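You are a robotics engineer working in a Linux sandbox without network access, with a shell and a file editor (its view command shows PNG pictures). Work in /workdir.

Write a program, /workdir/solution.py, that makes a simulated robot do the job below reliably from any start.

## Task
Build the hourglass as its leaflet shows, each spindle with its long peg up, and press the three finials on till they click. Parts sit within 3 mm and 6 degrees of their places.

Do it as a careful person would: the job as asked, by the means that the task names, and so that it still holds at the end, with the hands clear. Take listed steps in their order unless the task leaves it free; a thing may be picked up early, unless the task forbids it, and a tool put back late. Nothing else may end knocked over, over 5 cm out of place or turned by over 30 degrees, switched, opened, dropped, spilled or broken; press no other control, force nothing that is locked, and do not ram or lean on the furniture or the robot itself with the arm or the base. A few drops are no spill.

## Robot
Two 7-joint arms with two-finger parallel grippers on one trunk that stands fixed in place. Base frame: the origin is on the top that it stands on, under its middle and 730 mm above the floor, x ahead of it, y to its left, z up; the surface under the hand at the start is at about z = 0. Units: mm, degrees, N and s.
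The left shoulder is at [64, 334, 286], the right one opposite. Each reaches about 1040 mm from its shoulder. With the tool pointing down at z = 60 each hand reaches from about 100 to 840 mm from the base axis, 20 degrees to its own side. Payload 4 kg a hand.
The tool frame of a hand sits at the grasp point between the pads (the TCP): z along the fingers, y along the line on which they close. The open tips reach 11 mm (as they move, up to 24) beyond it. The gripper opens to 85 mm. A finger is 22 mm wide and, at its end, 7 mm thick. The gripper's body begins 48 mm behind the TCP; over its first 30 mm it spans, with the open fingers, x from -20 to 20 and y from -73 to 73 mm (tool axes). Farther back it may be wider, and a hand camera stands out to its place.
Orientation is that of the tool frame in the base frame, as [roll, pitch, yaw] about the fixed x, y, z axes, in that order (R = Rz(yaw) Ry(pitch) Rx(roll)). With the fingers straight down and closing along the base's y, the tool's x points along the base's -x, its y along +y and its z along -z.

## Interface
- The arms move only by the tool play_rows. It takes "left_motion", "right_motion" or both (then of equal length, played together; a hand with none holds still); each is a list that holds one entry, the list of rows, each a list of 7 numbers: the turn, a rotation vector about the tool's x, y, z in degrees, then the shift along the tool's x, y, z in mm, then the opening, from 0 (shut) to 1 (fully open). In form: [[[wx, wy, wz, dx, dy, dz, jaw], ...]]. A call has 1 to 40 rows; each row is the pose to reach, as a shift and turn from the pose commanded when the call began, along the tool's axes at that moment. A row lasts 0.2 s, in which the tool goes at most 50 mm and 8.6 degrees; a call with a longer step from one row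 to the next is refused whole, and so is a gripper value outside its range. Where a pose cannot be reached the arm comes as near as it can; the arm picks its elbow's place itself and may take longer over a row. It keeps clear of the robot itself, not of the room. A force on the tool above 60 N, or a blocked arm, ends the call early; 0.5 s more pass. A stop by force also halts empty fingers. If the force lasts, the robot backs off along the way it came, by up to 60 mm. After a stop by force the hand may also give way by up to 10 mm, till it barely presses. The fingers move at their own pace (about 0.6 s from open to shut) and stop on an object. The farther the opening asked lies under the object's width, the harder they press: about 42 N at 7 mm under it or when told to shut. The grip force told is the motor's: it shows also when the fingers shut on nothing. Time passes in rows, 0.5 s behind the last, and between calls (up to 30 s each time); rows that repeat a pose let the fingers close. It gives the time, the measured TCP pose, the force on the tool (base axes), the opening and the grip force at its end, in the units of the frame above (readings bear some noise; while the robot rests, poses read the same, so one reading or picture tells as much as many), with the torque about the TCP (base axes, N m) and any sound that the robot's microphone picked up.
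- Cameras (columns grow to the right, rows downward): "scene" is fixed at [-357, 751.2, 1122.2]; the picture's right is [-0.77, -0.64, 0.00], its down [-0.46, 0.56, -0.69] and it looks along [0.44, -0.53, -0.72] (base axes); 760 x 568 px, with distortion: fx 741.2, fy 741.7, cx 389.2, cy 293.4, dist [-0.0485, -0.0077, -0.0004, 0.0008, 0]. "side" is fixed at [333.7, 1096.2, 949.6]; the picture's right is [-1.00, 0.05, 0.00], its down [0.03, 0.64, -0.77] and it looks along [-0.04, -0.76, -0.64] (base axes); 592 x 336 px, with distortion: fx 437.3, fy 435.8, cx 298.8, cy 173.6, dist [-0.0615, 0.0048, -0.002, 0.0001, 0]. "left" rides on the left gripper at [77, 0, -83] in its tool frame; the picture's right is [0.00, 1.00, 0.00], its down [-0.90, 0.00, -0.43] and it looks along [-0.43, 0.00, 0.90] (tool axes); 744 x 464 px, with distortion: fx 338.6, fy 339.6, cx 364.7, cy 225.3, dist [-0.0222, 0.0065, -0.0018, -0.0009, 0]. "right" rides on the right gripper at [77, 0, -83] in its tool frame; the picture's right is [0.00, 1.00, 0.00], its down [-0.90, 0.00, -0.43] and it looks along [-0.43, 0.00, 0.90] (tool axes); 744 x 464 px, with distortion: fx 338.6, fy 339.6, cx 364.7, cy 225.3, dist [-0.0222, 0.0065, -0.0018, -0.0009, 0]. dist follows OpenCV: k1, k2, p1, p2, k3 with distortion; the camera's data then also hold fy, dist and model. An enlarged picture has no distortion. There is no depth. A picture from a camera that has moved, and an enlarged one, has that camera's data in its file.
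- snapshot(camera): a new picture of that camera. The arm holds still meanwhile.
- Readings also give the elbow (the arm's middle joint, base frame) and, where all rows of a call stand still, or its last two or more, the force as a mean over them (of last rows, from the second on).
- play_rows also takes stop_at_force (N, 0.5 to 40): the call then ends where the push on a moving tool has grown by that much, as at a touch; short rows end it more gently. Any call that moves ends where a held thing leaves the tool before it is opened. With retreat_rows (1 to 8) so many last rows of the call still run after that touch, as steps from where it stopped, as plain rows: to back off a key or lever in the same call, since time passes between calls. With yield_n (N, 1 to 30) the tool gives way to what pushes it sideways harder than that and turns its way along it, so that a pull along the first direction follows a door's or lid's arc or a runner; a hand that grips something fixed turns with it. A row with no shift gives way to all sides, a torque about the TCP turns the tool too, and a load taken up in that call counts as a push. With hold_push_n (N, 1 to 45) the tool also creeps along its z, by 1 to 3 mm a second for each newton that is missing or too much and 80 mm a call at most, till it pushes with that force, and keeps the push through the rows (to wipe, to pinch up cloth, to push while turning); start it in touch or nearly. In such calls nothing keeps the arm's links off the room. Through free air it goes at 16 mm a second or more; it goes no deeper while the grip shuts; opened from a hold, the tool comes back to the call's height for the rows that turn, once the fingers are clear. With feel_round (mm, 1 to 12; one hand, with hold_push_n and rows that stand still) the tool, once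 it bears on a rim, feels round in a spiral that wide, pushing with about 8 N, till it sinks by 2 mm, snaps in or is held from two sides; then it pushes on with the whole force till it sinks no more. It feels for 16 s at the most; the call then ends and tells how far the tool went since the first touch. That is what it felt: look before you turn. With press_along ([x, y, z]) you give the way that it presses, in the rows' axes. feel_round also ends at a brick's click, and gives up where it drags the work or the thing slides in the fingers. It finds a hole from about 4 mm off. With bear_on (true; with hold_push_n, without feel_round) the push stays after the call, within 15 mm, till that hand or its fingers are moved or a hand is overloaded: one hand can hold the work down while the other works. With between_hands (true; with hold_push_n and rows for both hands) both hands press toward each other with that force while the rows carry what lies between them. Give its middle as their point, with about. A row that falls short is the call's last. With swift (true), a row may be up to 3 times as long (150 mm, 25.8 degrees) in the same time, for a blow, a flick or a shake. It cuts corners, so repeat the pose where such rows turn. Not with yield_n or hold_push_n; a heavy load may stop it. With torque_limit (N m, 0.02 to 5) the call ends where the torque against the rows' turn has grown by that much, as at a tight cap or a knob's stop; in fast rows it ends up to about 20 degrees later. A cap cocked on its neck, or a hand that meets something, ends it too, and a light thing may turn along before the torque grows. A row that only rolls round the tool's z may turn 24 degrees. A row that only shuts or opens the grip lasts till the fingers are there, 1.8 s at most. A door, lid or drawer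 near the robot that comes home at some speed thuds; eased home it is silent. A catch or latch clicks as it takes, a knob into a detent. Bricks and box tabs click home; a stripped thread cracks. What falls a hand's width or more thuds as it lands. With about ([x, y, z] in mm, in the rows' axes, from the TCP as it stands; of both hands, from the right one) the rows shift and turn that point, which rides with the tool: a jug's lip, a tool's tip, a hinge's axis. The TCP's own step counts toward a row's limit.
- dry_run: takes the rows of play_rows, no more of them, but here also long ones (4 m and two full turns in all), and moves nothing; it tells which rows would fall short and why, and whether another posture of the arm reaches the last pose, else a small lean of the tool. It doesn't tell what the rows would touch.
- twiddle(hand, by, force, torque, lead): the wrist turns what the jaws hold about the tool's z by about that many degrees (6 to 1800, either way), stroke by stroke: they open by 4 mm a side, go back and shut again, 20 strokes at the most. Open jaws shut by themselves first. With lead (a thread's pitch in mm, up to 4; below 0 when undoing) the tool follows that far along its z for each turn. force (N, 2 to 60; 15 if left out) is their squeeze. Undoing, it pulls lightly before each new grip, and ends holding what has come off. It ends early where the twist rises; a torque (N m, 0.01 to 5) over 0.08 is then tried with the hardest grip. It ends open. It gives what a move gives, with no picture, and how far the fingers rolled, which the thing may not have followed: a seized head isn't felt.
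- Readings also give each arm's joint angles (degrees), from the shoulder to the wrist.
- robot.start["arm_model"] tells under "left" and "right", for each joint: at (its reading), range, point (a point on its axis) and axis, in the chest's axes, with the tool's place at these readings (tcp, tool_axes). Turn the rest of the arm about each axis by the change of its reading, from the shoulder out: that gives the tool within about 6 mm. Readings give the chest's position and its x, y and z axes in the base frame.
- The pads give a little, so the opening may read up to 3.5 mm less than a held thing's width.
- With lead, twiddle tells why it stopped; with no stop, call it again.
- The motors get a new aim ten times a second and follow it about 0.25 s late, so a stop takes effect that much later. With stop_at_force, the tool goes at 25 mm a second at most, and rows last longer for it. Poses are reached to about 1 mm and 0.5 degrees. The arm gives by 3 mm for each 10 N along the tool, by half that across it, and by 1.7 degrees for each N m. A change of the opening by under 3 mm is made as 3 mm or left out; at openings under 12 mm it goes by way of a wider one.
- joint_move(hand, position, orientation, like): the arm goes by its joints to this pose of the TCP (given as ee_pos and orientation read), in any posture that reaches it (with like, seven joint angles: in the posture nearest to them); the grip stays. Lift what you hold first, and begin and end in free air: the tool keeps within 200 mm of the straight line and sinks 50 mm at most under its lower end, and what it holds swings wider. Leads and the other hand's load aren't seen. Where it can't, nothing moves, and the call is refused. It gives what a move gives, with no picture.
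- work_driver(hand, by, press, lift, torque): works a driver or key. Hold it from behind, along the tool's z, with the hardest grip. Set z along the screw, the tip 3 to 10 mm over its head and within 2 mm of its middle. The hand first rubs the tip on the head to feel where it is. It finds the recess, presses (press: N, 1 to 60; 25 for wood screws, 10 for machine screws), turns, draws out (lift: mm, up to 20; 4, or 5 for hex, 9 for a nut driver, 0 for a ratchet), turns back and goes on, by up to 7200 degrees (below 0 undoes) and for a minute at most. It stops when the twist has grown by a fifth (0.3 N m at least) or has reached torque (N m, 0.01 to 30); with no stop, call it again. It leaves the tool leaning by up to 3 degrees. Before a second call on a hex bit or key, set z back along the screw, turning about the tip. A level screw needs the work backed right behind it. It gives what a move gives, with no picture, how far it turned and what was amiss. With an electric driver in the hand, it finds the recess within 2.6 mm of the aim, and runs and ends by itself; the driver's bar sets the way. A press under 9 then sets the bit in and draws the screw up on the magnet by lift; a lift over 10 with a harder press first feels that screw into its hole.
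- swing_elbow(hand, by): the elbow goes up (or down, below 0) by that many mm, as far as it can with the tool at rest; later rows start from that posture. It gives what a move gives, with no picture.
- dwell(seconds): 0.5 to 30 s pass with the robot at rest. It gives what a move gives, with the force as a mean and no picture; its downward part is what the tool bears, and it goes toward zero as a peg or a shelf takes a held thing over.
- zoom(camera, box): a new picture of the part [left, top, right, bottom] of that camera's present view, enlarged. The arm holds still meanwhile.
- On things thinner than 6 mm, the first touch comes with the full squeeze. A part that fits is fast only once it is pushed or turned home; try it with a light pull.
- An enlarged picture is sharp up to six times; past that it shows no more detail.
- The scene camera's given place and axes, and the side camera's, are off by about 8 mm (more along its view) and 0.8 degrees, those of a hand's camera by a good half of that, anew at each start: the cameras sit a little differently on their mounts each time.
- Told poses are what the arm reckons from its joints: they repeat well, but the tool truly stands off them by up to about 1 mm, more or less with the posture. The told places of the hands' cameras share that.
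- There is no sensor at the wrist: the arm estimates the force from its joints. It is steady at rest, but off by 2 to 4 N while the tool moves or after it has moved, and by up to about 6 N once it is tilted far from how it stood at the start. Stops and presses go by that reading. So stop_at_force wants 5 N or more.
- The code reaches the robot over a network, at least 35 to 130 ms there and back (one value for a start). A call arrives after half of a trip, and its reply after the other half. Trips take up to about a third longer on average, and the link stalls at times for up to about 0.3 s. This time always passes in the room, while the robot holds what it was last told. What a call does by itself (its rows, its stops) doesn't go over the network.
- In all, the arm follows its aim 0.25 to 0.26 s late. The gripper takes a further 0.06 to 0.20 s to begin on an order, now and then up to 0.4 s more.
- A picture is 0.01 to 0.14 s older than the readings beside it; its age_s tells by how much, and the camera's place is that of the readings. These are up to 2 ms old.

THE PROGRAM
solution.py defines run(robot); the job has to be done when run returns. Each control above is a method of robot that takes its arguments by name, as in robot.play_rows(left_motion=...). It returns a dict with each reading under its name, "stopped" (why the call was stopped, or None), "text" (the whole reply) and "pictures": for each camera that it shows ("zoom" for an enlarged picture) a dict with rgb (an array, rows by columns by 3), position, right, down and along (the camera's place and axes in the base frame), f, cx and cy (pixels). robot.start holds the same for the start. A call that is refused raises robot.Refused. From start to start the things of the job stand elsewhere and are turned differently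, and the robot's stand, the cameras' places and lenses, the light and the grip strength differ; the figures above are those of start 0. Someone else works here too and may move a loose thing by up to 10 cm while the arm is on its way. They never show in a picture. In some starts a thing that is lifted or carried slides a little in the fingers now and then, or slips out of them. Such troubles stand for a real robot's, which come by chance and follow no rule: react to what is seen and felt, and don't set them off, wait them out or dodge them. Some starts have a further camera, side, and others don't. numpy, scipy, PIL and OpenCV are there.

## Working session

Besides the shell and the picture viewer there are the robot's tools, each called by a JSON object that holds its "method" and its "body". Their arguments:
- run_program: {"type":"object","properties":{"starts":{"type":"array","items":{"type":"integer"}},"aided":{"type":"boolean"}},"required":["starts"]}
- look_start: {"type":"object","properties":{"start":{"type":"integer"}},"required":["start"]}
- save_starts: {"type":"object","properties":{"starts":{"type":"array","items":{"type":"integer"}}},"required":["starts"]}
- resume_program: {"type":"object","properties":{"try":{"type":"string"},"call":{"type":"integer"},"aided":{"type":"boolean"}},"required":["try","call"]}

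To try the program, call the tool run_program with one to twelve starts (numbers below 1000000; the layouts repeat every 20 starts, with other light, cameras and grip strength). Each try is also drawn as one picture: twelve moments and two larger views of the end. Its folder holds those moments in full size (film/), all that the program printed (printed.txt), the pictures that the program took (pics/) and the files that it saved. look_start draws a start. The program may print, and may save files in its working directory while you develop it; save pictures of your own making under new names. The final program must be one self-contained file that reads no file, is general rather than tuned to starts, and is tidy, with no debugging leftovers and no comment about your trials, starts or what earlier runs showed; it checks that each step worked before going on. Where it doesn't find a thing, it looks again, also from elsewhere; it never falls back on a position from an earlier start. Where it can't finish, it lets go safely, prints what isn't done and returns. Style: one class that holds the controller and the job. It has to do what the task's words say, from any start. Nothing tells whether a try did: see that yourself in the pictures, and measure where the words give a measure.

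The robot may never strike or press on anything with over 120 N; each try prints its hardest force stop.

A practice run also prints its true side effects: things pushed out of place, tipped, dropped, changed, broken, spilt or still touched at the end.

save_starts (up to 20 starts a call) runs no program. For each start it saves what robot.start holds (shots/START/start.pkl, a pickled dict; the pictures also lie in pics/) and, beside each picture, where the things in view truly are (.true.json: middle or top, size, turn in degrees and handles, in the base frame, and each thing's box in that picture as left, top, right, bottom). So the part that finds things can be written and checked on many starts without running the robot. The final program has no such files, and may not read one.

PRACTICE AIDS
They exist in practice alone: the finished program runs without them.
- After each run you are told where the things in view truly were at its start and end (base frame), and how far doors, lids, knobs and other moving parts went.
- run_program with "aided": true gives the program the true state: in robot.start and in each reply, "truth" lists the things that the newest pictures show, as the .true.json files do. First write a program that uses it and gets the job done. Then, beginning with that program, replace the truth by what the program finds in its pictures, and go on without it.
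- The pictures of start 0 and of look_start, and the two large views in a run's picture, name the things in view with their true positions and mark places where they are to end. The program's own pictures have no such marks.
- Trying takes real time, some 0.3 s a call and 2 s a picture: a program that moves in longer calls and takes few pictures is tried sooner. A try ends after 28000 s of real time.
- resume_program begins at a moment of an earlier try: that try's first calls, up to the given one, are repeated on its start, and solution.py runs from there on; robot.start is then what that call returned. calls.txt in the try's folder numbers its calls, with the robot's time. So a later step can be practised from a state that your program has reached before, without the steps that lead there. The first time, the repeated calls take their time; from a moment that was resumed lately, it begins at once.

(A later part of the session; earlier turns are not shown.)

View /workdir/v/show.png

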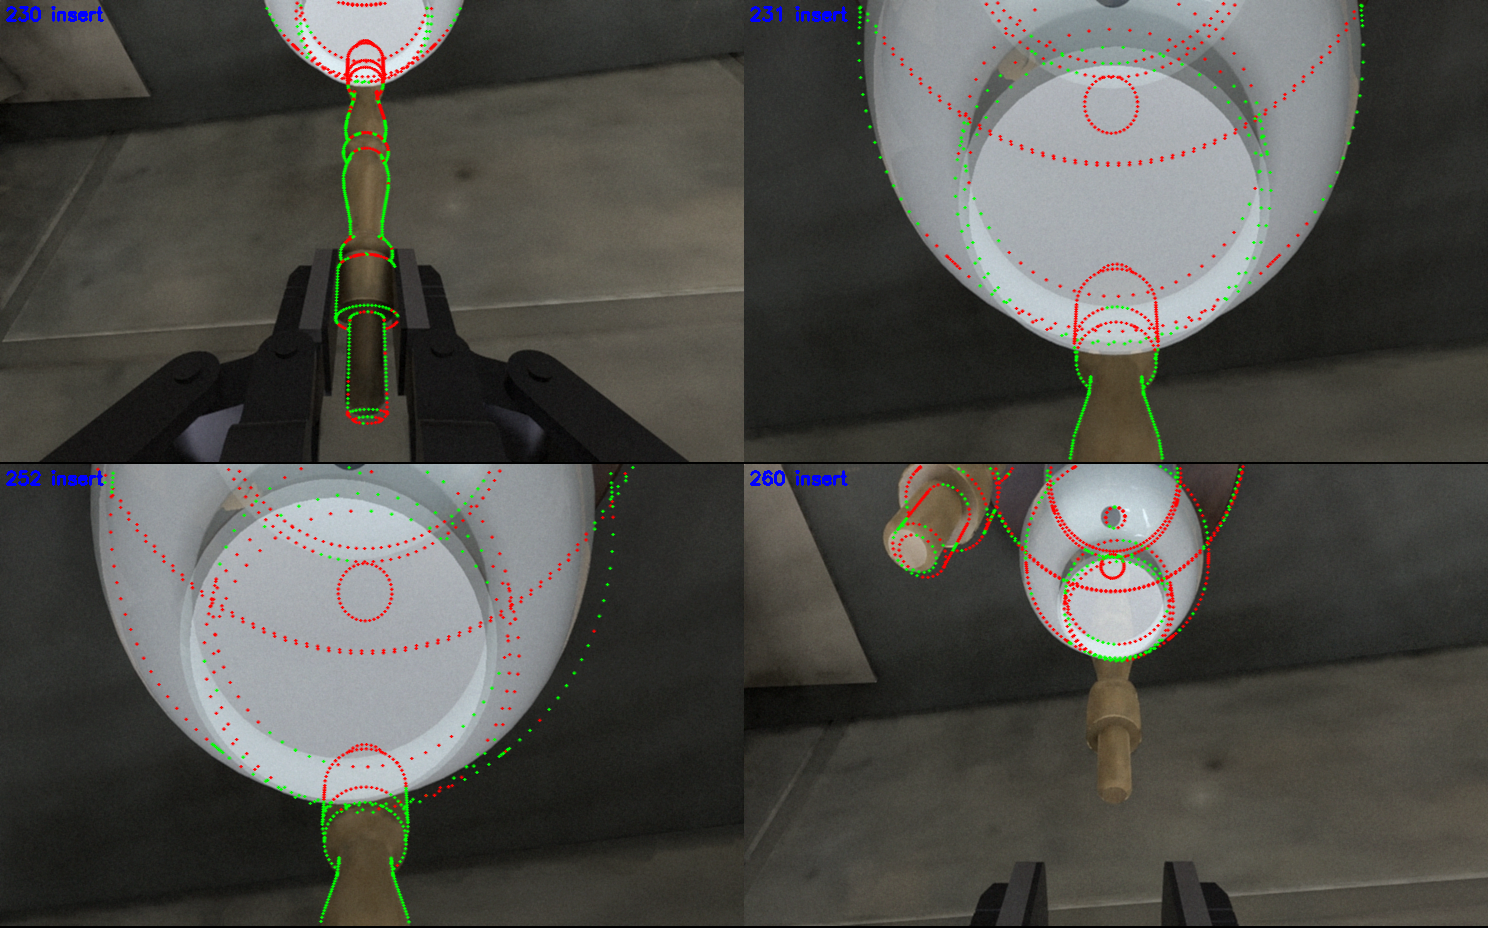

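{"method": "run_program", "body": {"starts": [21,24,26,27,29,30,32,35,36,37,38,39], "aided": true}}

```text
start 21: the program ran to its end; ended at 553 s after 261 calls; force stops 0; side effects: none; picture: runs/015_start21/film.png
truly, at the start (base frame, mm): hourglass foot middle [306.0, -104.0, 11.0], turned -72.0 degrees; cork seat middle [422.0, -34.0, 7.0], turned -101.0 degrees; sand glass middle [204.0, -306.0, 72.0], turned 153.0 degrees; knobbed hourglass top middle [364.0, -341.0, 16.0], turned 75.0 degrees; turned spindle middle [519.0, 166.0, 21.0], turned -113.0 degrees; turned spindle middle [500.0, 120.0, 21.0], turned -113.0 degrees; turned spindle middle [480.0, 74.0, 21.0], turned -113.0 degrees; acorn finial middle [481.0, -53.0, 13.0], turned -60.0 degrees; acorn finial middle [199.0, 375.0, 13.0], turned -94.0 degrees; acorn finial middle [446.0, 362.0, 13.0], turned -51.0 degrees; hourglass leaflet middle [623.0, -284.0, 133.0], turned -90.0 degrees; spindle cradle middle [493.0, 122.0, 9.0], turned -113.0 degrees
truly, at the end (base frame, mm): hourglass foot middle [306.0, -104.0, 11.0], turned -72.0 degrees; cork seat middle [306.0, -103.0, 24.0], turned -111.0 degrees; sand glass middle [305.0, -103.0, 94.0], turned 146.0 degrees; knobbed hourglass top middle [364.0, -341.0, 16.0], turned 75.0 degrees; turned spindle middle [519.0, 166.0, 21.0], turned -113.0 degrees; turned spindle middle [349.0, -89.0, 100.0], turned -4.0 degrees; turned spindle middle [297.0, -148.0, 100.0], turned -86.0 degrees; acorn finial middle [481.0, -53.0, 13.0], turned -60.0 degrees; acorn finial middle [199.0, 375.0, 13.0], turned -94.0 degrees; acorn finial middle [446.0, 362.0, 13.0], turned -51.0 degrees; hourglass leaflet middle [623.0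, -284.0, 133.0], turned -90.0 degrees; turned bowl middle [435.0, 670.0, 28.0], turned -90.0 degrees
undone ['spindle', 'top', 'finial', 'finial', 'finial'] sim 553 calls 261 setbacks 20 real 1596 cpu 283

start 24: the program ran to its end; ended at 835 s after 421 calls; force stops 0; side effects: none; picture: runs/015_start24/film.png
truly, at the start (base frame, mm): hourglass foot middle [488.0, 38.0, 11.0], turned 2.0 degrees; cork seat middle [253.0, -188.0, 7.0], turned 84.0 degrees; sand glass middle [307.0, -340.0, 72.0], turned -38.0 degrees; knobbed hourglass top middle [434.0, -114.0, 16.0], turned 175.0 degrees; turned spindle middle [410.0, 245.0, 21.0], turned -95.0 degrees; turned spindle middle [405.0, 195.0, 21.0], turned -95.0 degrees; turned spindle middle [401.0, 146.0, 21.0], turned -95.0 degrees; acorn finial middle [280.0, 14.0, 13.0], turned -150.0 degrees; acorn finial middle [238.0, 267.0, 13.0], turned 99.0 degrees; acorn finial middle [436.0, 364.0, 13.0], turned 111.0 degrees; spindle cradle middle [398.0, 196.0, 9.0], turned -95.0 degrees; hourglass leaflet middle [634.0, -310.0, 133.0], turned -90.0 degrees; turned bowl middle [435.0, 620.0, 28.0], turned -90.0 degrees
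truly, at the end (base frame, mm): hourglass foot middle [488.0, 38.0, 11.0], turned 2.0 degrees; cork seat middle [489.0, 38.0, 24.0], turned 113.0 degrees; sand glass middle [489.0, 39.0, 94.0], turned 69.0 degrees; knobbed hourglass top middle [488.0, 38.0, 178.0], turned -118.0 degrees; turned spindle middle [528.0, 17.0, 100.0], turned 151.0 degrees; turned spindle middle [487.0, 83.0, 100.0], turned -88.0 degrees; turned spindle middle [450.0, 14.0, 100.0], turned 17.0 degrees; acorn finial middle [486.0, 83.0, 191.0], turned -177.0 degrees; acorn finial middle [450.0, 14.0, 191.0], turned 165.0 degrees; acorn finial middle [528.0, 17.0, 191.0], turned -25.0 degrees; hourglass leaflet middle [634.0, -310.0, 133.0], turned -90.0 degrees; turned bowl middle [435.0, 620.0, 28.0], turned -90.0 degrees
undone [] sim 835 calls 419 setbacks 2 real 2095 cpu 287

start 26: the program ran to its end; ended at 747 s after 361 calls; force stops 0; side effects: none; picture: runs/015_start26/film.png
truly, at the start (base frame, mm): hourglass foot middle [266.0, 196.0, 11.0], turned 27.0 degrees; cork seat middle [304.0, -381.0, 7.0], turned 133.0 degrees; sand glass middle [350.0, -48.0, 72.0], turned 164.0 degrees; knobbed hourglass top middle [205.0, -180.0, 16.0], turned -94.0 degrees; turned spindle middle [318.0, 438.0, 21.0], turned -81.0 degrees; turned spindle middle [326.0, 388.0, 21.0], turned -81.0 degrees; turned spindle middle [334.0, 339.0, 21.0], turned -81.0 degrees; acorn finial middle [539.0, 129.0, 13.0], turned 157.0 degrees; acorn finial middle [432.0, 117.0, 13.0], turned 107.0 degrees; acorn finial middle [123.0, 272.0, 13.0], turned -169.0 degrees; turned bowl middle [435.0, 770.0, 28.0], turned -90.0 degrees; spindle cradle middle [318.0, 387.0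, 9.0], turned -81.0 degrees; centring plug middle [280.0, 775.0, 13.0], turned -90.0 degrees; hourglass leaflet middle [590.0, -221.0, 133.0], turned -85.0 degrees; chuck leaflet middle [634.0, 840.0, 133.0], turned -90.0 degrees
truly, at the end (base frame, mm): hourglass foot middle [266.0, 196.0, 11.0], turned 27.0 degrees; cork seat middle [266.0, 196.0, 24.0], turned -108.0 degrees; sand glass middle [266.0, 196.0, 94.0], turned -150.0 degrees; knobbed hourglass top middle [266.0, 196.0, 178.0], turned -93.0 degrees; turned spindle middle [246.0, 236.0, 100.0], turned 102.0 degrees; turned spindle middle [311.0, 193.0, 100.0], turned -3.0 degrees; turned spindle middle [241.0, 158.0, 100.0], turned 72.0 degrees; acorn finial middle [241.0, 158.0, 191.0], turned -79.0 degrees; acorn finial middle [246.0, 236.0, 191.0], turned -6.0 degrees; acorn finial middle [123.0, 272.0, 13.0], turned -169.0 degrees; spindle cradle middle [318.0, 387.0, 9.0], turned -81.0 degrees
undone ['finial'] sim 747 calls 359 setbacks 20 real 2003 cpu 402

start 27: the program ran to its end; ended at 740 s after 360 calls; force stops 0; side effects: none; picture: runs/015_start27/film.png
truly, at the start (base frame, mm): hourglass foot middle [308.0, -227.0, 11.0], turned 179.0 degrees; cork seat middle [521.0, -116.0, 7.0], turned 120.0 degrees; sand glass middle [186.0, -349.0, 72.0], turned -43.0 degrees; knobbed hourglass top middle [401.0, -61.0, 16.0], turned -102.0 degrees; turned spindle middle [490.0, 156.0, 21.0], turned -82.0 degrees; turned spindle middle [497.0, 106.0, 21.0], turned -82.0 degrees; turned spindle middle [503.0, 57.0, 21.0], turned -82.0 degrees; acorn finial middle [190.0, -122.0, 13.0], turned 139.0 degrees; acorn finial middle [268.0, 281.0, 13.0],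 turned 174.0 degrees; acorn finial middle [131.0, -130.0, 13.0], turned 91.0 degrees; spindle cradle middle [489.0, 105.0, 9.0], turned -82.0 degrees; hourglass leaflet middle [564.0, -466.0, 133.0], turned -89.0 degrees
truly, at the end (base frame, mm): hourglass foot middle [308.0, -227.0, 11.0], turned 179.0 degrees; cork seat middle [308.0, -227.0, 24.0], turned 95.0 degrees; sand glass middle [308.0, -227.0, 94.0], turned -13.0 degrees; knobbed hourglass top middle [306.0, -272.0, 199.0], turned 179.0 degrees; turned spindle middle [307.0, -272.0, 100.0], turned -107.0 degrees; turned spindle middle [347.0, -205.0, 100.0], turned 28.0 degrees; turned spindle middle [269.0, -203.0, 100.0], turned -31.0 degrees; acorn finial middle [190.0, -122.0, 13.0], turned 139.0 degrees; acorn finial middle [268.0, 281.0, 13.0], turned 174.0 degrees; acorn finial middle [131.0, -130.0, 13.0], turned 91.0 degrees; turned bowl middle [435.0, 570.0, 28.0], turned -90.0 degrees; hourglass leaflet middle [564.0, -466.0, 133.0], turned -89.0 degrees; centring plug middle [280.0, 575.0, 13.0], turned -90.0 degrees; chuck leaflet middle [634.0, 640.0, 133.0], turned -90.0 degrees
undone ['top', 'finial', 'finial', 'finial'] sim 740 calls 360 setbacks 18 real 2021 cpu 398

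start 29: the program ran to its end; ended at 1014 s after 480 calls; force stops 0; side effects: none; picture: runs/015_start29/film.png
truly, at the start (base frame, mm): hourglass foot middle [241.0, -299.0, 11.0], turned -95.0 degrees; cork seat middle [147.0, -456.0, 7.0], turned -61.0 degrees; sand glass middle [114.0, -805.0, 72.0], turned 55.0 degrees; knobbed hourglass top middle [78.0, -594.0, 16.0], turned 105.0 degrees; turned spindle middle [330.0, -73.0, 21.0], turned -92.0 degrees; turned spindle middle [328.0, -123.0, 21.0], turned -92.0 degrees; turned spindle middle [326.0, -173.0, 21.0], turned -92.0 degrees; acorn finial middle [412.0, -312.0, 13.0], turned 5.0 degrees; acorn finial middle [10.0, -124.0, 13.0], turned -152.0 degrees; acorn finial middle [278.0, 22.0, 13.0], turned 45.0 degrees; hourglass leaflet middle [411.0, -684.0, 133.0], turned -104.0 degrees; spindle cradle middle [321.0, -122.0, 9.0], turned -92.0 degrees; turned bowl middle [335.0, 270.0, 28.0], turned -90.0 degrees; chuck leaflet middle [534.0, 340.0, 133.0], turned -90.0 degrees
truly, at the end (base frame, mm): hourglass foot middle [241.0, -298.0, 11.0], turned -95.0 degrees; cork seat middle [241.0, -299.0, 24.0], turned 7.0 degrees; sand glass middle [240.0, -299.0, 94.0], turned 24.0 degrees; knobbed hourglass top middle [241.0, -299.0, 178.0], turned 144.0 degrees; turned spindle middle [286.0, -303.0, 100.0], turned -169.0 degrees; turned spindle middle [222.0, -258.0, 100.0], turned -64.0 degrees; turned spindle middle [215.0, -335.0, 100.0], turned -123.0 degrees; acorn finial middle [222.0, -258.0, 191.0], turned -170.0 degrees; acorn finial middle [215.0, -335.0, 191.0], turned -68.0 degrees; acorn finial middle [286.0, -303.0, 191.0], turned 68.0 degrees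; chuck leaflet middle [534.0, 340.0, 133.0], turned -90.0 degrees; hourglass leaflet middle [411.0, -684.0, 133.0], turned -104.0 degrees; turned bowl middle [335.0, 270.0, 28.0], turned -90.0 degrees
undone [] sim 1014 calls 480 setbacks 2 real 2410 cpu 364

start 30: the program ran to its end; ended at 627 s after 342 calls; force stops 1, the hardest at 76 N; side effects: timer spindle is still touched; picture: runs/015_start30/film.png
truly, at the start (base frame, mm): hourglass foot middle [243.0, -263.0, 11.0], turned -167.0 degrees; cork seat middle [161.0, -172.0, 7.0], turned -51.0 degrees; sand glass middle [282.0, -107.0, 72.0], turned -175.0 degrees; knobbed hourglass top middle [451.0, -299.0, 16.0], turned 32.0 degrees; turned spindle middle [223.0, 201.0, 21.0], turned -62.0 degrees; turned spindle middle [246.0, 156.0, 21.0], turned -62.0 degrees; turned spindle middle [269.0, 112.0, 21.0], turned -62.0 degrees; acorn finial middle [164.0, -27.0, 13.0], turned 103.0 degrees; acorn finial middle [127.0, -81.0, 13.0], turned 75.0 degrees; acorn finial middle [23.0, 231.0, 13.0], turned 50.0 degrees; hourglass leaflet middle [648.0, -69.0, 133.0], turned -49.0 degrees
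truly, at the end (base frame, mm): hourglass foot middle [243.0, -263.0, 11.0], turned -167.0 degrees; cork seat middle [243.0, -263.0, 24.0], turned -46.0 degrees; sand glass middle [243.0, -263.0, 94.0], turned 108.0 degrees; knobbed hourglass top middle [451.0, -299.0, 16.0], turned 32.0 degrees; turned spindle middle [223.0, 201.0, 21.0], turned -62.0 degrees; turned spindle middle [246.0, 156.0, 21.0], turned -62.0 degrees; turned spindle middle [330.0, -420.0, 332.0], turned -90.0 degrees; acorn finial middle [164.0, -27.0, 13.0], turned 103.0 degrees; acorn finial middle [127.0, -81.0, 13.0], turned 75.0 degrees; acorn finial middle [23.0, 231.0, 13.0], turned 50.0 degrees
truly, parts that move: window sash turns from 0 (shut) to 80 (open) degrees: 0 at the start, 0 to 0 on the way, 0 at the end
undone ['spindle', 'spindle', 'spindle', 'top', 'finial', 'finial', 'finial'] sim 627 calls 268 setbacks 24 real 1660 cpu 273

start 32: the program ran to its end; ended at 328 s after 158 calls; force stops 0; side effects: none; picture: runs/015_start32/film.png
truly, at the start (base frame, mm): hourglass foot middle [228.0, -325.0, 11.0], turned 150.0 degrees; cork seat middle [383.0, -101.0, 7.0], turned 18.0 degrees; sand glass middle [438.0, -464.0, 72.0], turned 100.0 degrees; knobbed hourglass top middle [481.0, -267.0, 16.0], turned -88.0 degrees; turned spindle middle [204.0, 30.0, 21.0], turned -55.0 degrees; turned spindle middle [232.0, -11.0, 21.0], turned -55.0 degrees; turned spindle middle [261.0, -52.0, 21.0], turned -55.0 degrees; acorn finial middle [395.0, 124.0, 13.0], turned -82.0 degrees; acorn finial middle [70.0, 119.0, 13.0], turned 66.0 degrees; acorn finial middle [284.0, -161.0, 13.0], turned -121.0 degrees; hourglass leaflet middle [622.0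, -61.0, 133.0], turned -45.0 degrees; spindle cradle middle [226.0, -15.0, 9.0], turned -55.0 degrees
truly, at the end (base frame, mm): hourglass foot middle [228.0, -325.0, 11.0], turned 150.0 degrees; cork seat middle [383.0, -101.0, 7.0], turned 18.0 degrees; sand glass middle [438.0, -464.0, 72.0], turned 100.0 degrees; knobbed hourglass top middle [481.0, -267.0, 16.0], turned -88.0 degrees; turned spindle middle [204.0, 30.0, 21.0], turned -55.0 degrees; turned spindle middle [232.0, -11.0, 21.0], turned -55.0 degrees; turned spindle middle [261.0, -52.0, 21.0], turned -55.0 degrees; acorn finial middle [395.0, 124.0, 13.0], turned -82.0 degrees; acorn finial middle [70.0, 119.0, 13.0], turned 66.0 degrees; acorn finial middle [284.0, -161.0, 13.0], turned -121.0 degrees
RuntimeError('the left camera cannot be calibrated') real 862 cpu 111

start 35: the program ran to its end; ended at 853 s after 424 calls; force stops 0; side effects: none; picture: runs/015_start35/film.png
truly, at the start (base frame, mm): hourglass foot middle [493.0, -1.0, 11.0], turned 69.0 degrees; cork seat middle [116.0, -144.0, 7.0], turned 31.0 degrees; sand glass middle [243.0, -197.0, 72.0], turned -143.0 degrees; knobbed hourglass top middle [196.0, -348.0, 16.0], turned -164.0 degrees; turned spindle middle [318.0, 251.0, 21.0], turned -92.0 degrees; turned spindle middle [316.0, 201.0, 21.0], turned -92.0 degrees; turned spindle middle [314.0, 151.0, 21.0], turned -92.0 degrees; acorn finial middle [177.0, 195.0, 13.0], turned -126.0 degrees; acorn finial middle [197.0, -119.0, 13.0], turned 29.0 degrees; acorn finial middle [342.0, -51.0, 13.0], turned -86.0 degrees; hourglass leaflet middle [469.0, -347.0, 133.0], turned -81.0 degrees; spindle cradle middle [308.0, 201.0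, 9.0], turned -92.0 degrees
truly, at the end (base frame, mm): hourglass foot middle [493.0, -1.0, 11.0], turned 69.0 degrees; cork seat middle [493.0, -1.0, 24.0], turned 82.0 degrees; sand glass middle [493.0, -1.0, 94.0], turned -113.0 degrees; knobbed hourglass top middle [493.0, -1.0, 178.0], turned -172.0 degrees; turned spindle middle [451.0, 15.0, 100.0], turned 159.0 degrees; turned spindle middle [528.0, 27.0, 100.0], turned -126.0 degrees; turned spindle middle [499.0, -46.0, 100.0], turned 114.0 degrees; acorn finial middle [451.0, 15.0, 191.0], turned 9.0 degrees; acorn finial middle [528.0, 27.0, 191.0], turned -162.0 degrees; acorn finial middle [499.0, -46.0, 191.0], turned -24.0 degrees; hourglass leaflet middle [469.0, -347.0, 133.0], turned -81.0 degrees; turned bowl middle [385.0, 620.0, 28.0], turned -90.0 degrees; chuck leaflet middle [584.0, 690.0, 133.0], turned -90.0 degrees
undone [] sim 853 calls 423 setbacks 1 real 2163 cpu 315

start 36: the program ran to its end; ended at 1147 s after 470 calls; force stops 0; side effects: none; picture: runs/015_start36/film.png
truly, at the start (base frame, mm): hourglass foot middle [340.0, -161.0, 11.0], turned -159.0 degrees; cork seat middle [97.0, -190.0, 7.0], turned 28.0 degrees; sand glass middle [177.0, -287.0, 72.0], turned -127.0 degrees; knobbed hourglass top middle [289.0, -446.0, 16.0], turned 9.0 degrees; turned spindle middle [380.0, 231.0, 21.0], turned -109.0 degrees; turned spindle middle [364.0, 184.0, 21.0], turned -109.0 degrees; turned spindle middle [348.0, 137.0, 21.0], turned -109.0 degrees; acorn finial middle [140.0, -19.0, 13.0], turned 164.0 degrees; acorn finial middle [253.0, 2.0, 13.0], turned 128.0 degrees; acorn finial middle [204.0, -212.0, 13.0], turned -88.0 degrees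; hourglass leaflet middle [534.0, -360.0, 133.0], turned -90.0 degrees; spindle cradle middle [357.0, 186.0, 9.0], turned -109.0 degrees
truly, at the end (base frame, mm): hourglass foot middle [340.0, -162.0, 11.0], turned -159.0 degrees; cork seat middle [340.0, -162.0, 24.0], turned 48.0 degrees; sand glass middle [340.0, -162.0, 94.0], turned -117.0 degrees; knobbed hourglass top middle [400.0, -1.0, 16.0], turned 98.0 degrees; turned spindle middle [356.0, -204.0, 100.0], turned -85.0 degrees; turned spindle middle [368.0, -127.0, 100.0], turned 52.0 degrees; turned spindle middle [295.0, -155.0, 100.0], turned -9.0 degrees; acorn finial middle [140.0, -19.0, 13.0], turned 164.0 degrees; acorn finial middle [253.0, 2.0, 13.0], turned 128.0 degrees; acorn finial middle [204.0, -212.0, 13.0], turned -88.0 degrees; hourglass leaflet middle [534.0, -360.0, 133.0], turned -90.0 degrees; chuck leaflet middle [534.0, 640.0, 133.0], turned -90.0 degrees; turned bowl middle [335.0, 570.0, 28.0], turned -90.0 degrees
undone ['top', 'finial', 'finial', 'finial'] sim 1147 calls 470 setbacks 19 real 2902 cpu 265

start 37: the program ran to its end; ended at 886 s after 430 calls; force stops 0; side effects: none; picture: runs/015_start37/film.png
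truly, at the start (base frame, mm): hourglass foot middle [263.0, -122.0, 11.0], turned 23.0 degrees; cork seat middle [239.0, -317.0, 7.0], turned 103.0 degrees; sand glass middle [401.0, -112.0, 72.0], turned 53.0 degrees; knobbed hourglass top middle [379.0, -338.0, 16.0], turned -120.0 degrees; turned spindle middle [485.0, 305.0, 21.0], turned -79.0 degrees; turned spindle middle [494.0, 256.0, 21.0], turned -79.0 degrees; turned spindle middle [504.0, 207.0, 21.0], turned -79.0 degrees; acorn finial middle [300.0, 152.0, 13.0], turned -136.0 degrees; acorn finial middle [274.0, 32.0, 13.0], turned -98.0 degrees; acorn finial middle [391.0, -26.0, 13.0], turned 23.0 degrees; spindle cradle middle [487.0, 254.0, 9.0], turned -79.0 degrees; hourglass leaflet middle [584.0, -260.0, 133.0], turned -90.0 degrees
truly, at the end (base frame, mm): hourglass foot middle [263.0, -122.0, 11.0], turned 23.0 degrees; cork seat middle [263.0, -122.0, 24.0], turned 128.0 degrees; sand glass middle [263.0, -122.0, 94.0], turned 0.0 degrees; knobbed hourglass top middle [263.0, -122.0, 178.0], turned 23.0 degrees; turned spindle middle [236.0, -158.0, 100.0], turned 69.0 degrees; turned spindle middle [308.0, -128.0, 100.0], turned -7.0 degrees; turned spindle middle [245.0, -81.0, 100.0], turned -67.0 degrees; acorn finial middle [245.0, -80.0, 191.0], turned -40.0 degrees; acorn finial middle [308.0, -128.0, 191.0], turned -81.0 degrees; acorn finial middle [236.0, -158.0, 191.0], turned -128.0 degrees; hourglass leaflet middle [584.0, -260.0, 133.0], turned -90.0 degrees; spindle cradle middle [487.0, 254.0, 9.0], turned -79.0 degrees; turned bowl middle [385.0, 670.0, 28.0], turned -90.0 degrees
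undone [] sim 886 calls 430 setbacks 2 real 2192 cpu 309

start 38: the program ran to its end; ended at 770 s after 409 calls; force stops 0; side effects: none; picture: runs/015_start38/film.png
truly, at the start (base frame, mm): hourglass foot middle [424.0, -44.0, 11.0], turned -80.0 degrees; cork seat middle [276.0, 70.0, 7.0], turned 162.0 degrees; sand glass middle [160.0, -313.0, 72.0], turned -79.0 degrees; knobbed hourglass top middle [291.0, -269.0, 16.0], turned -65.0 degrees; turned spindle middle [474.0, 177.0, 21.0], turned -80.0 degrees; turned spindle middle [483.0, 128.0, 21.0], turned -80.0 degrees; turned spindle middle [492.0, 79.0, 21.0], turned -80.0 degrees; acorn finial middle [341.0, 168.0, 13.0], turned 175.0 degrees; acorn finial middle [416.0, 279.0, 13.0], turned -174.0 degrees; acorn finial middle [208.0, 66.0, 13.0], turned 116.0 degrees; spindle cradle middle [475.0, 127.0, 9.0], turned -80.0 degrees; hourglass leaflet middle [626.0, -268.0, 133.0], turned -88.0 degrees
truly, at the end (base frame, mm): hourglass foot middle [424.0, -44.0, 11.0], turned -80.0 degrees; cork seat middle [424.0, -44.0, 24.0], turned 138.0 degrees; sand glass middle [424.0, -44.0, 94.0], turned 145.0 degrees; knobbed hourglass top middle [424.0, -44.0, 178.0], turned -81.0 degrees; turned spindle middle [395.0, -9.0, 100.0], turned 115.0 degrees; turned spindle middle [408.0, -86.0, 100.0], turned 72.0 degrees; turned spindle middle [468.0, -36.0, 100.0], turned 10.0 degrees; acorn finial middle [468.0, -36.0, 191.0], turned -149.0 degrees; acorn finial middle [408.0, -86.0, 191.0], turned 50.0 degrees; acorn finial middle [396.0, -9.0, 191.0], turned -126.0 degrees; hourglass leaflet middle [626.0, -268.0, 133.0], turned -88.0 degrees; turned bowl middle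 [435.0, 670.0, 28.0], turned -90.0 degrees
undone [] sim 770 calls 409 setbacks 1 real 2046 cpu 240

start 39: the program ran to its end; ended at 785 s after 391 calls; force stops 0; side effects: none; picture: runs/015_start39/film.png
truly, at the start (base frame, mm): hourglass foot middle [417.0, -46.0, 11.0], turned -116.0 degrees; cork seat middle [216.0, -24.0, 7.0], turned -177.0 degrees; sand glass middle [352.0, -406.0, 72.0], turned -161.0 degrees; knobbed hourglass top middle [422.0, -260.0, 16.0], turned -13.0 degrees; turned spindle middle [458.0, 254.0, 21.0], turned -68.0 degrees; turned spindle middle [477.0, 207.0, 21.0], turned -68.0 degrees; turned spindle middle [495.0, 161.0, 21.0], turned -68.0 degrees; acorn finial middle [289.0, -87.0, 13.0], turned -166.0 degrees; acorn finial middle [228.0, -94.0, 13.0], turned 69.0 degrees; acorn finial middle [174.0, 114.0, 13.0], turned -127.0 degrees; spindle cradle middle [470.0, 205.0, 9.0], turned -68.0 degrees; hourglass leaflet middle [619.0, -269.0, 133.0], turned -91.0 degrees
truly, at the end (base frame, mm): hourglass foot middle [417.0, -46.0, 11.0], turned -116.0 degrees; cork seat middle [418.0, -45.0, 24.0], turned 143.0 degrees; sand glass middle [417.0, -46.0, 94.0], turned -176.0 degrees; knobbed hourglass top middle [417.0, -46.0, 178.0], turned 4.0 degrees; turned spindle middle [458.0, -65.0, 100.0], turned 154.0 degrees; turned spindle middle [414.0, -1.0, 100.0], turned 93.0 degrees; turned spindle middle [380.0, -71.0, 100.0], turned 18.0 degrees; acorn finial middle [415.0, -1.0, 191.0], turned 147.0 degrees; acorn finial middle [380.0, -71.0, 191.0], turned 139.0 degrees; acorn finial middle [458.0, -65.0, 191.0], turned -25.0 degrees; hourglass leaflet middle [619.0, -269.0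, 133.0], turned -91.0 degrees
undone [] sim 784 calls 391 setbacks 0 real 1927 cpu 238
```

```bash
cd /workdir; for s in 21 26 27 30 32 36; do echo "== $s"; grep Setback runs/015_start$s/log.txt | sort | uniq -c; done; for s in 24 29 35 37 38; do echo "== $s"; grep Setback runs/015_start$s/log.txt; done
```

```text
== 21
     20 Setback: neither hand can get at the spindle.
== 26
     20 Setback: neither hand can get at the finial.
== 27
     17 Setback: neither hand can get at the top.
      1 Setback: the top has slipped out of the right hand.
== 30
      1 Setback: the glass is not where it was.
     18 Setback: the right arm refuses its way.
      5 Setback: there is no spot to set the spindle on.
== 32
== 36
     19 Setback: the top does not go in.
== 24
Setback: the foot had to be looked for.
Setback: the finial has slipped out of the left hand.
== 29
Setback: the glass has slipped out of the right hand.
Setback: the spindle has slipped out of the left hand.
== 35
Setback: the foot had to be looked for.
== 37
Setback: the finial is not where it was.
Setback: things have shifted since the move was planned.
== 38
Setback: the foot had to be looked for.
```

```bash
cd /workdir; grep -v '^  #' runs/015_start32/log.txt | cut -c1-170 | head -90
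```

```text
> park left
   noted foot 1 [ 228.1  -331.32   11.  ] off [ 0.1 -6.3  0. ] yaw 0.7 tilt 0.0/0
   noted spindle 2 [258.27 -51.68  21.  ] off [3.4 4.6 0. ] yaw -0.0 tilt 90.0/90
   noted spindle 3 [230.01 -10.57  21.  ] off [4.2 4.7 0. ] yaw -0.0 tilt 90.0/90
   noted spindle 4 [201.85  30.24  21.  ] off [4.  4.6 0. ] yaw 0.1 tilt 90.0/90
   noted top 5 [ 481.31 -272.49    8.  ] off [ 0.3 -5.5  0. ] yaw -0.4 tilt 0.0/0
   noted glass 6 [ 441.46 -468.76   72.  ] off [ 3.5 -4.8  0. ] tilt 0.0/0
   noted seat 7 [ 381.22 -107.99    7.  ] off [-1.8 -7.   0. ] tilt 0.0/0
   noted finial 8 [ 283.32 -150.3    12.5 ] off [-0.7 10.7 -0.5] tilt 0.0/0
   noted finial 9 [ 281.75 -166.56   12.5 ] off [-2.3 -5.6 -0.5] tilt 0.0/0
   noted finial 10 [ 78.65 124.12  12.5 ] off [ 8.6  5.1 -0.5] tilt 0.0/0
> calibrate left
   PART spindle shares 0.71 0.72 0.29 0.29 0.22 0.30 0.19 moved [ -7.22 -11.04   0.  ] off [-3.2 -6.5  0. ] yaw -0.5 tilt 90.0/90
   PART spindle shares 0.77 0.72 0.36 0.34 0.36 0.73 0.22 moved [-1.97 14.06  0.  ] off [-5.2  7.5  0. ] yaw -0.4 tilt 90.0/90
   PART spindle shares 0.72 0.75 0.29 0.29 0.34 moved [7.57 0.48 0.  ] off [2.4 8.  0. ] yaw -0.3 tilt 90.0/90
   PART spindle shares 0.74 0.72 0.37 0.36 0.33 0.41 0.23 moved [  0.42 -14.79   0.  ] off [ 2.8 -6.8  0. ] yaw -0.5 tilt 90.0/90
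   camera spindle 0.51 [ 6.96  2.04  0.57  0.72 -1.26  2.08]
   camera spindle 0.26 [1.92 1.36 3.12 0.28 0.02 0.21]
   PART spindle shares 0.75 0.71 0.29 0.28 0.71 0.32 0.20 moved [ -7.61 -12.02   0.  ] off [-3.4 -7.3  0. ] yaw -0.4 tilt 90.0/90
   PART spindle shares 0.76 0.72 0.34 0.34 0.70 0.36 0.20 moved [-1.52 14.75  0.  ] off [-4.9  7.4  0. ] yaw -0.5 tilt 90.0/90
   PART spindle shares 0.73 0.71 0.27 0.28 0.25 0.21 0.30 moved [7.91 0.19 0.  ] off [3.  7.6 0. ] yaw -0.4 tilt 90.0/90
   PART spindle shares 0.72 0.74 0.73 0.37 0.37 0.39 0.27 moved [  3.96 -10.14   0.  ] off [ 6.9 -2.5  0. ] yaw -0.5 tilt 90.0/90
   camera spindle 0.39 [ 2.76  3.08  0.37  0.95 -0.31  0.28]
   camera spindle 0.26 [ 0.63  1.67 -3.49 -0.06  0.15  0.07]
   PART spindle shares 0.75 0.71 0.30 0.28 0.20 moved [ -7.13 -12.19   0.  ] off [-3.7 -7.6  0. ] yaw -0.4 tilt 90.0/90
   PART spindle shares 0.72 0.69 0.34 0.35 0.70 0.33 0.28 moved [-1.48 15.02  0.  ] off [-5.2  7.4  0. ] yaw -0.4 tilt 90.0/90
   PART spindle shares 0.70 0.71 0.25 0.27 0.30 moved [7.88 0.15 0.  ] off [2.7 7.6 0. ] yaw -0.4 tilt 90.0/90
   PART spindle shares 0.74 0.36 0.69 0.72 0.36 0.36 0.26 moved [  3.2  -10.29   0.  ] off [ 5.9 -2.8  0. ] yaw -0.5 tilt 90.0/90
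   camera spindle 0.39 [-0.7   1.68 -0.85  0.45  0.35  0.53]
   camera spindle 0.25 [-1.01 -0.93 -0.69 -0.29  0.23  0.44]
> park left
Not done: seat, glass, spindle, spindle, spindle, top, finial, finial, finial.
Traceback (most recent call last):
  File "solution.py", line 1592, in logged_run
    try: m=d.job()
           ~~~~~^^
  File "solution.py", line 1632, in job
    try: self.build()
         ~~~~~~~~~~^^
  File "solution.py", line 1539, in build
    self.survey()
    ~~~~~~~~~~~^^
  File "solution.py", line 1156, in survey
    self.calibrate(hand)
    ~~~~~~~~~~~~~~^^^^^^
  File "solution.py", line 1602, in f
    try: return getattr(super(Dev,self),name)(*a,**k)
                ~~~~~~~~~~~~~~~~~~~~~~~~~~~~~^^^^^^^^
  File "solution.py", line 1178, in calibrate
    raise RuntimeError(f'the {hand} camera cannot be calibrated')
RuntimeError: the left camera cannot be calibrated
{'play_rows': 66, 'joint_move': 204, 'snapshot': 74, 'zoom': 26}
```

```bash
cd /workdir; grep -n -m1 -B28 -A6 'refuses' runs/015_start30/log.txt | cut -c1-260; grep -n 'stopped\|REFUSED' runs/015_start30/log.txt | grep -v 'force on the tool changed' | cut -c1-250 | head -12
```

```text
242-   PART spindle shares 0.26 0.72 0.75 0.34 0.26 0.39 0.72 moved [ 0.65 -2.17  0.  ] off [ 0.9 -0.1  0. ] yaw -0.5 tilt 90.0/90
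243-  #242 pl t558 257.0 104.6 113.0 F -2.4 2.2 0.6 w 35.1 (2s)
244-  #243 pl t560 256.2 105.3 62.9 F -1.2 0.8 3.6 w 35.5 (3s)
245-  #244 pl t561 256.1 105.1 63.2 F -1.1 0.6 3.6 w 35.5 (1s)
246-  #245 pl t564 256.8 105.0 37.7 F -0.4 0.9 4.4 w 35.1 (3s)
247-   lowered, left [ 0.24 -0.02 -0.07]
248-  #246 pl t565 256.8 104.9 37.8 F 0.4 0.9 4.2 w 16.6 (3s)
249-  #247 pl t567 256.8 105.2 92.9 F -0.6 0.6 0.3 w 16.6 (2s)
250-> hand_over left
251-   REFUSED joint_move it found no way there; nothing moved
252-  #248 jl t573 249.7 0.4 92.5 F -1.5 2.2 0.6 w 16.3 (7s)
253-  #249 jl t578 329.8 -102.4 136.6 F -4.2 1.2 1.2 w 16.3 (7s)
254-  #250 jr t582 332.9 -222.9 233.0 F -3.8 1.2 0.0 w 65.9 (5s)
255-  #251 pr t583 332.8 -222.7 232.9 F -3.8 1.2 0.4 w 40.0 (2s)
256-   LOAD spindle share 0.68 best 0.68 n 562 moved [-0.63 -0.03  0.14] 0.0 off [ 0.  -0.7 -0.1] tilt 45.2/45
257-  #253 pr t584 332.8 -212.9 221.7 F -4.5 -0.1 -0.6 w 40.0 (3s)
258-  #254 pr t587 333.7 -172.8 183.3 F -3.3 1.2 -0.4 w 40.0 (4s)
259-  #255 pr t589 333.8 -173.0 183.3 F -3.2 1.0 0.3 w 17.8 (2s)
260-  #256 pl t591 330.1 -102.7 136.9 F -3.2 1.4 1.2 w 40.3 (2s)
261-  #257 pl t592 329.1 -52.8 186.1 F -0.8 0.6 -0.2 w 40.3 (2s)
262-> insert right
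263-  #258 jr t595 303.2 -203.4 319.4 F -1.9 1.7 -1.1 w 17.8 (5s)
264-   REFUSED joint_move it found no way there; nothing moved
265-  #259 jr t596 240.6 -214.5 266.5 F 0.4 -0.1 -0.1 w 17.8 (3s)
266-   REFUSED joint_move it found no way there; nothing moved
267-  #260 jr t598 210.7 -226.7 234.2 F -2.9 -0.5 -1.2 w 17.8 (2s)
268-   REFUSED joint_move it found no way there; nothing moved
269-   REFUSED joint_move it found no way there; nothing moved
270:Setback: the right arm refuses its way.
271-> insert right
272-   REFUSED joint_move it found no way there; nothing moved
273-   REFUSED joint_move it found no way there; nothing moved
274-   REFUSED joint_move it found no way there; nothing moved
275-  #261 jr t599 206.7 -228.4 230.6 F -1.8 -0.4 -0.8 w 17.8 (2s)
276-   REFUSED joint_move it found no way there; nothing moved
19:  #27 jl t39 427.0 271.9 457.4 F -1.6 -0.4 1.1 w 85.5 (5s) stopped (left hand): the arm was blocked (hand on something outside); the commanded pose is now the measured o
21:  #28 jl t44 424.3 303.6 460.6 F -3.7 2.4 8.8 w 87.0 (4s) stopped (left hand): the force on the tool passed its limit at 76 N (the readings are from after the stop); th
22:   REFUSED joint_move it found no way there; nothing moved
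23:  #29 jl t46 421.1 305.3 462.2 F -1.1 0.4 0.4 w 85.1 (2s) stopped (left hand): the held thing left the tool; the commanded pose is now the measured one
251:   REFUSED joint_move it found no way there; nothing moved
264:   REFUSED joint_move it found no way there; nothing moved
266:   REFUSED joint_move it found no way there; nothing moved
268:   REFUSED joint_move it found no way there; nothing moved
269:   REFUSED joint_move it found no way there; nothing moved
272:   REFUSED joint_move it found no way there; nothing moved
273:   REFUSED joint_move it found no way there; nothing moved
274:   REFUSED joint_move it found no way there; nothing moved
```

View /workdir/runs/015_start30/film.png

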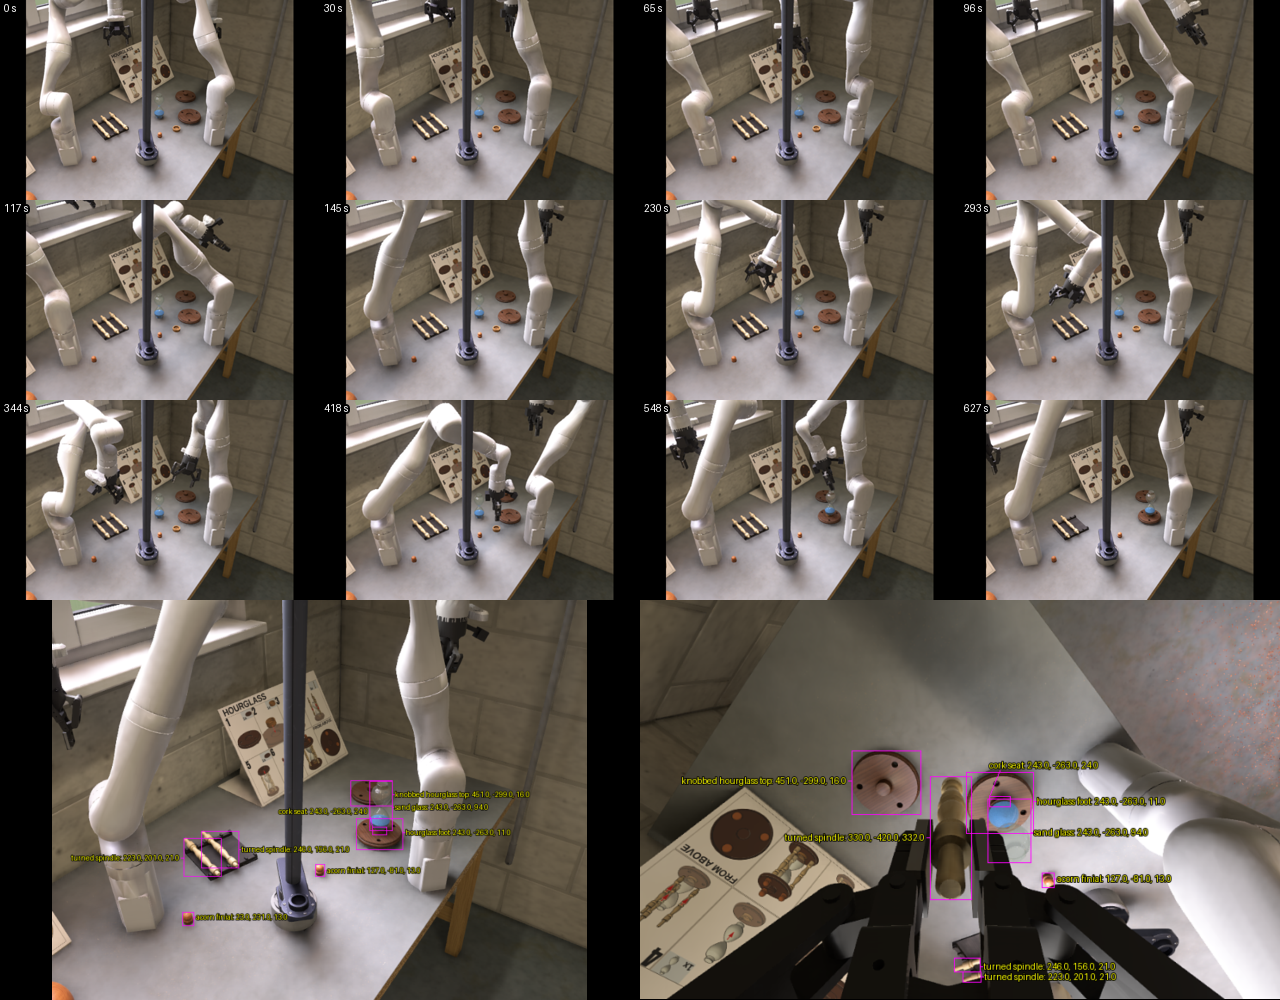

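```bash
cd /workdir; sed -n 1,30p runs/015_start30/log.txt | cut -c1-200; cat dev/cl.py | head -40; cat dev/lay.py; cat dev/fake.py
```

```text
  #1 pl t1 479.5 61.2 351.2 F 0.6 0.3 0.3 w 85.1 (2s)
  #2 pl t2 480.0 61.3 351.0 F 0.4 0.5 0.3 w 85.1 (1s)
  #3 pr t3 438.1 -377.3 330.9 F -1.0 -0.3 -1.6 w 85.1 (2s)
  #4 pr t4 437.8 -377.0 350.3 F -3.3 -1.1 -1.3 w 85.1 (1s)
  #5 jl t13 434.2 -9.6 463.2 F 0.4 1.4 0.7 w 85.1 (9s)
  #6 pl t14 434.3 -9.6 463.2 F 0.6 1.1 0.9 w 85.1 (1s)
  #8 pl t15 455.8 28.3 470.9 F -1.1 -1.8 1.1 w 85.1 (2s)
  #10 pl t17 417.6 50.3 477.5 F -1.0 0.1 1.2 w 85.1 (2s)
  #12 jr t22 413.3 -265.3 460.5 F 0.5 -1.4 -1.5 w 85.1 (4s)
  #13 pr t22 413.5 -265.7 460.7 F 0.3 -0.9 -1.7 w 85.1 (1s)
  #15 pr t24 458.9 -265.5 465.3 F 0.0 -2.2 -1.3 w 85.1 (1s)
  #17 pr t25 456.4 -220.2 468.4 F 0.0 -1.4 -0.9 w 85.1 (2s)
> park right
  #19 jr t30 440.4 -300.0 400.1 F 0.2 -1.5 -1.8 w 85.1 (6s)
  #20 jl t31 382.3 -29.6 371.8 F 0.5 2.2 2.1 w 85.1 (2s)
  #21 pl t32 382.5 -29.3 372.3 F 0.6 2.3 2.1 w 85.1 (1s)
  #23 pl t33 405.3 9.6 379.6 F -1.2 -0.5 0.2 w 85.1 (2s)
  #25 pl t34 366.2 29.9 391.3 F 0.1 -0.1 1.6 w 85.1 (2s)
  #27 jl t39 427.0 271.9 457.4 F -1.6 -0.4 1.1 w 85.5 (5s) stopped (left hand): the arm was blocked (hand on something outside); the commanded pose is now the measured o
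> park left
  #28 jl t44 424.3 303.6 460.6 F -3.7 2.4 8.8 w 87.0 (4s) stopped (left hand): the force on the tool passed its limit at 76 N (the readings are from after the stop); th
   REFUSED joint_move it found no way there; nothing moved
  #29 jl t46 421.1 305.3 462.2 F -1.1 0.4 0.4 w 85.1 (2s) stopped (left hand): the held thing left the tool; the commanded pose is now the measured one
> park left
  #30 jr t52 173.1 114.3 378.3 F -1.5 -0.9 -0.4 w 85.1 (6s)
  #31 pr t52 173.6 114.2 378.4 F -1.8 -0.8 -0.5 w 85.1 (1s)
  #33 pr t54 150.4 153.0 381.4 F -0.3 0.2 -1.7 w 85.1 (2s)
  #35 pr t55 114.9 130.4 396.9 F 0.0 -0.4 -2.2 w 85.1 (2s)
  #37 jr t65 198.5 -70.8 371.6 F -0.1 0.3 -0.1 w 85.1 (14s)
  #38 pr t66 198.5 -70.7 371.5 F -0.1 0.3 -0.2 w 85.1 (1s)
from vis import *
def plot(r,walls=None):
    d=pickle.load(open(r+'/moves.pkl','rb')); P=d['cloud']; s=int(r.split('start')[1])%20
    im=np.full((400,640,3),255,np.uint8); px=lambda p:(int(320-p[1]*.22),int(350-p[0]*.22))
    for p in P[np.argsort(P[:,2])]:
        c=tuple(int(x) for x in cv2.applyColorMap(np.uint8([[np.clip(p[2]/2,0,255)]]),cv2.COLORMAP_JET)[0,0]) if p[2]>25 else (215,215,215); cv2.circle(im,px(p),1,c,-1)
    for h,dist,*_ in walls or [(S.yaw_of(p),p[:3,3]@p[:3,0]-z[0]) for n,p,z in d['room'][::2]]:
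        R=S.turn([0,0,h]); cv2.line(im,px(R@[dist,-2000,0]),px(R@[dist,2000,0]),(255,0,255))
    for t in things(s):
        if 'leaflet' in t['name']: cv2.polylines(im,[np.array([px(t['centre']+S.turn([0,0,t['yaw']])@[x,y,0]) for x,y in((-210,-96),(210,-96),(210,96),(-210,96))])],True,(0,0,0))
    cv2.circle(im,px([0,0]),5,(0,0,0),-1); cv2.putText(im,r[5:],(5,390),0,.5,(0,0,0)); cv2.rectangle(im,(0,0),(639,399),(0,0,0))
    return im
if __name__=='__main__':
    ims=[plot(r) for r in sys.argv[1:]]; ims+=[ims[0]*0]*(len(ims)%2)
    cv2.imwrite('v/a.png',np.vstack([np.hstack(ims[i:i+2]) for i in range(0,len(ims),2)]))
import json,glob,numpy as np
def things(s):
    T={}
    for f in glob.glob(f'/workdir/shots/{s}/pics/*.true.json'):
        d=json.load(open(f))
        for t in (d if isinstance(d,list) else d['things']): T[t['name']+str(t['centre'])]=t
    return list(T.values())
"""A kinematic stand-in for the robot: no pictures, no contact."""
import pickle,numpy as np,sys
from scipy.spatial.transform import Rotation
class Fake:
    class Refused(Exception): pass
    def __init__(s,S,start):
        s.S=S; s.start=pickle.load(open(f'/workdir/shots/{start}/start.pkl','rb')); s.st=dict(s.start); s.n=0
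        s.arms={h:S.arm_from_model(s.start['arm_model'][h],np.array(s.start['chest position'])) for h in S.HANDS}
    def rep(s):
        s.n+=1; return dict(s.st,stopped=None,text='')
    def set(s,h,q):
        T=s.S.forward(s.arms[h],q)[0][0]
        s.st[h+'_joint angles']=list(q); s.st[h+'_ee_pos']=T[:3,3].tolist(); s.st[h+'_orientation']=Rotation.from_matrix(T[:3,:3]).as_euler('xyz',degrees=True).tolist()
    def joint_move(s,hand,position,orientation,like): s.set(hand,np.array(like)); return s.rep()
    def play_rows(s,**a):
        for h in s.S.HANDS:
            if h+'_motion' in a:
                q=np.array([s.st[h+'_joint angles']]); T0=s.S.forward(s.arms[h],q)[0][0]
                for row in a[h+'_motion'][0]:
                    q,ok=s.S.follow(s.arms[h],q,(T0@s.S.pose_of(row[3:6],s.S.turn(row[:3])))[None])
                s.set(h,q[0]); s.st[h+'_width']=row[6]*85
        return s.rep()
    def snapshot(s,camera): return s.rep()
    def dwell(s,seconds): return s.rep()
    def zoom(s,camera,box): return dict(s.rep(),pictures={'zoom':s.start['pictures'][camera]})
```

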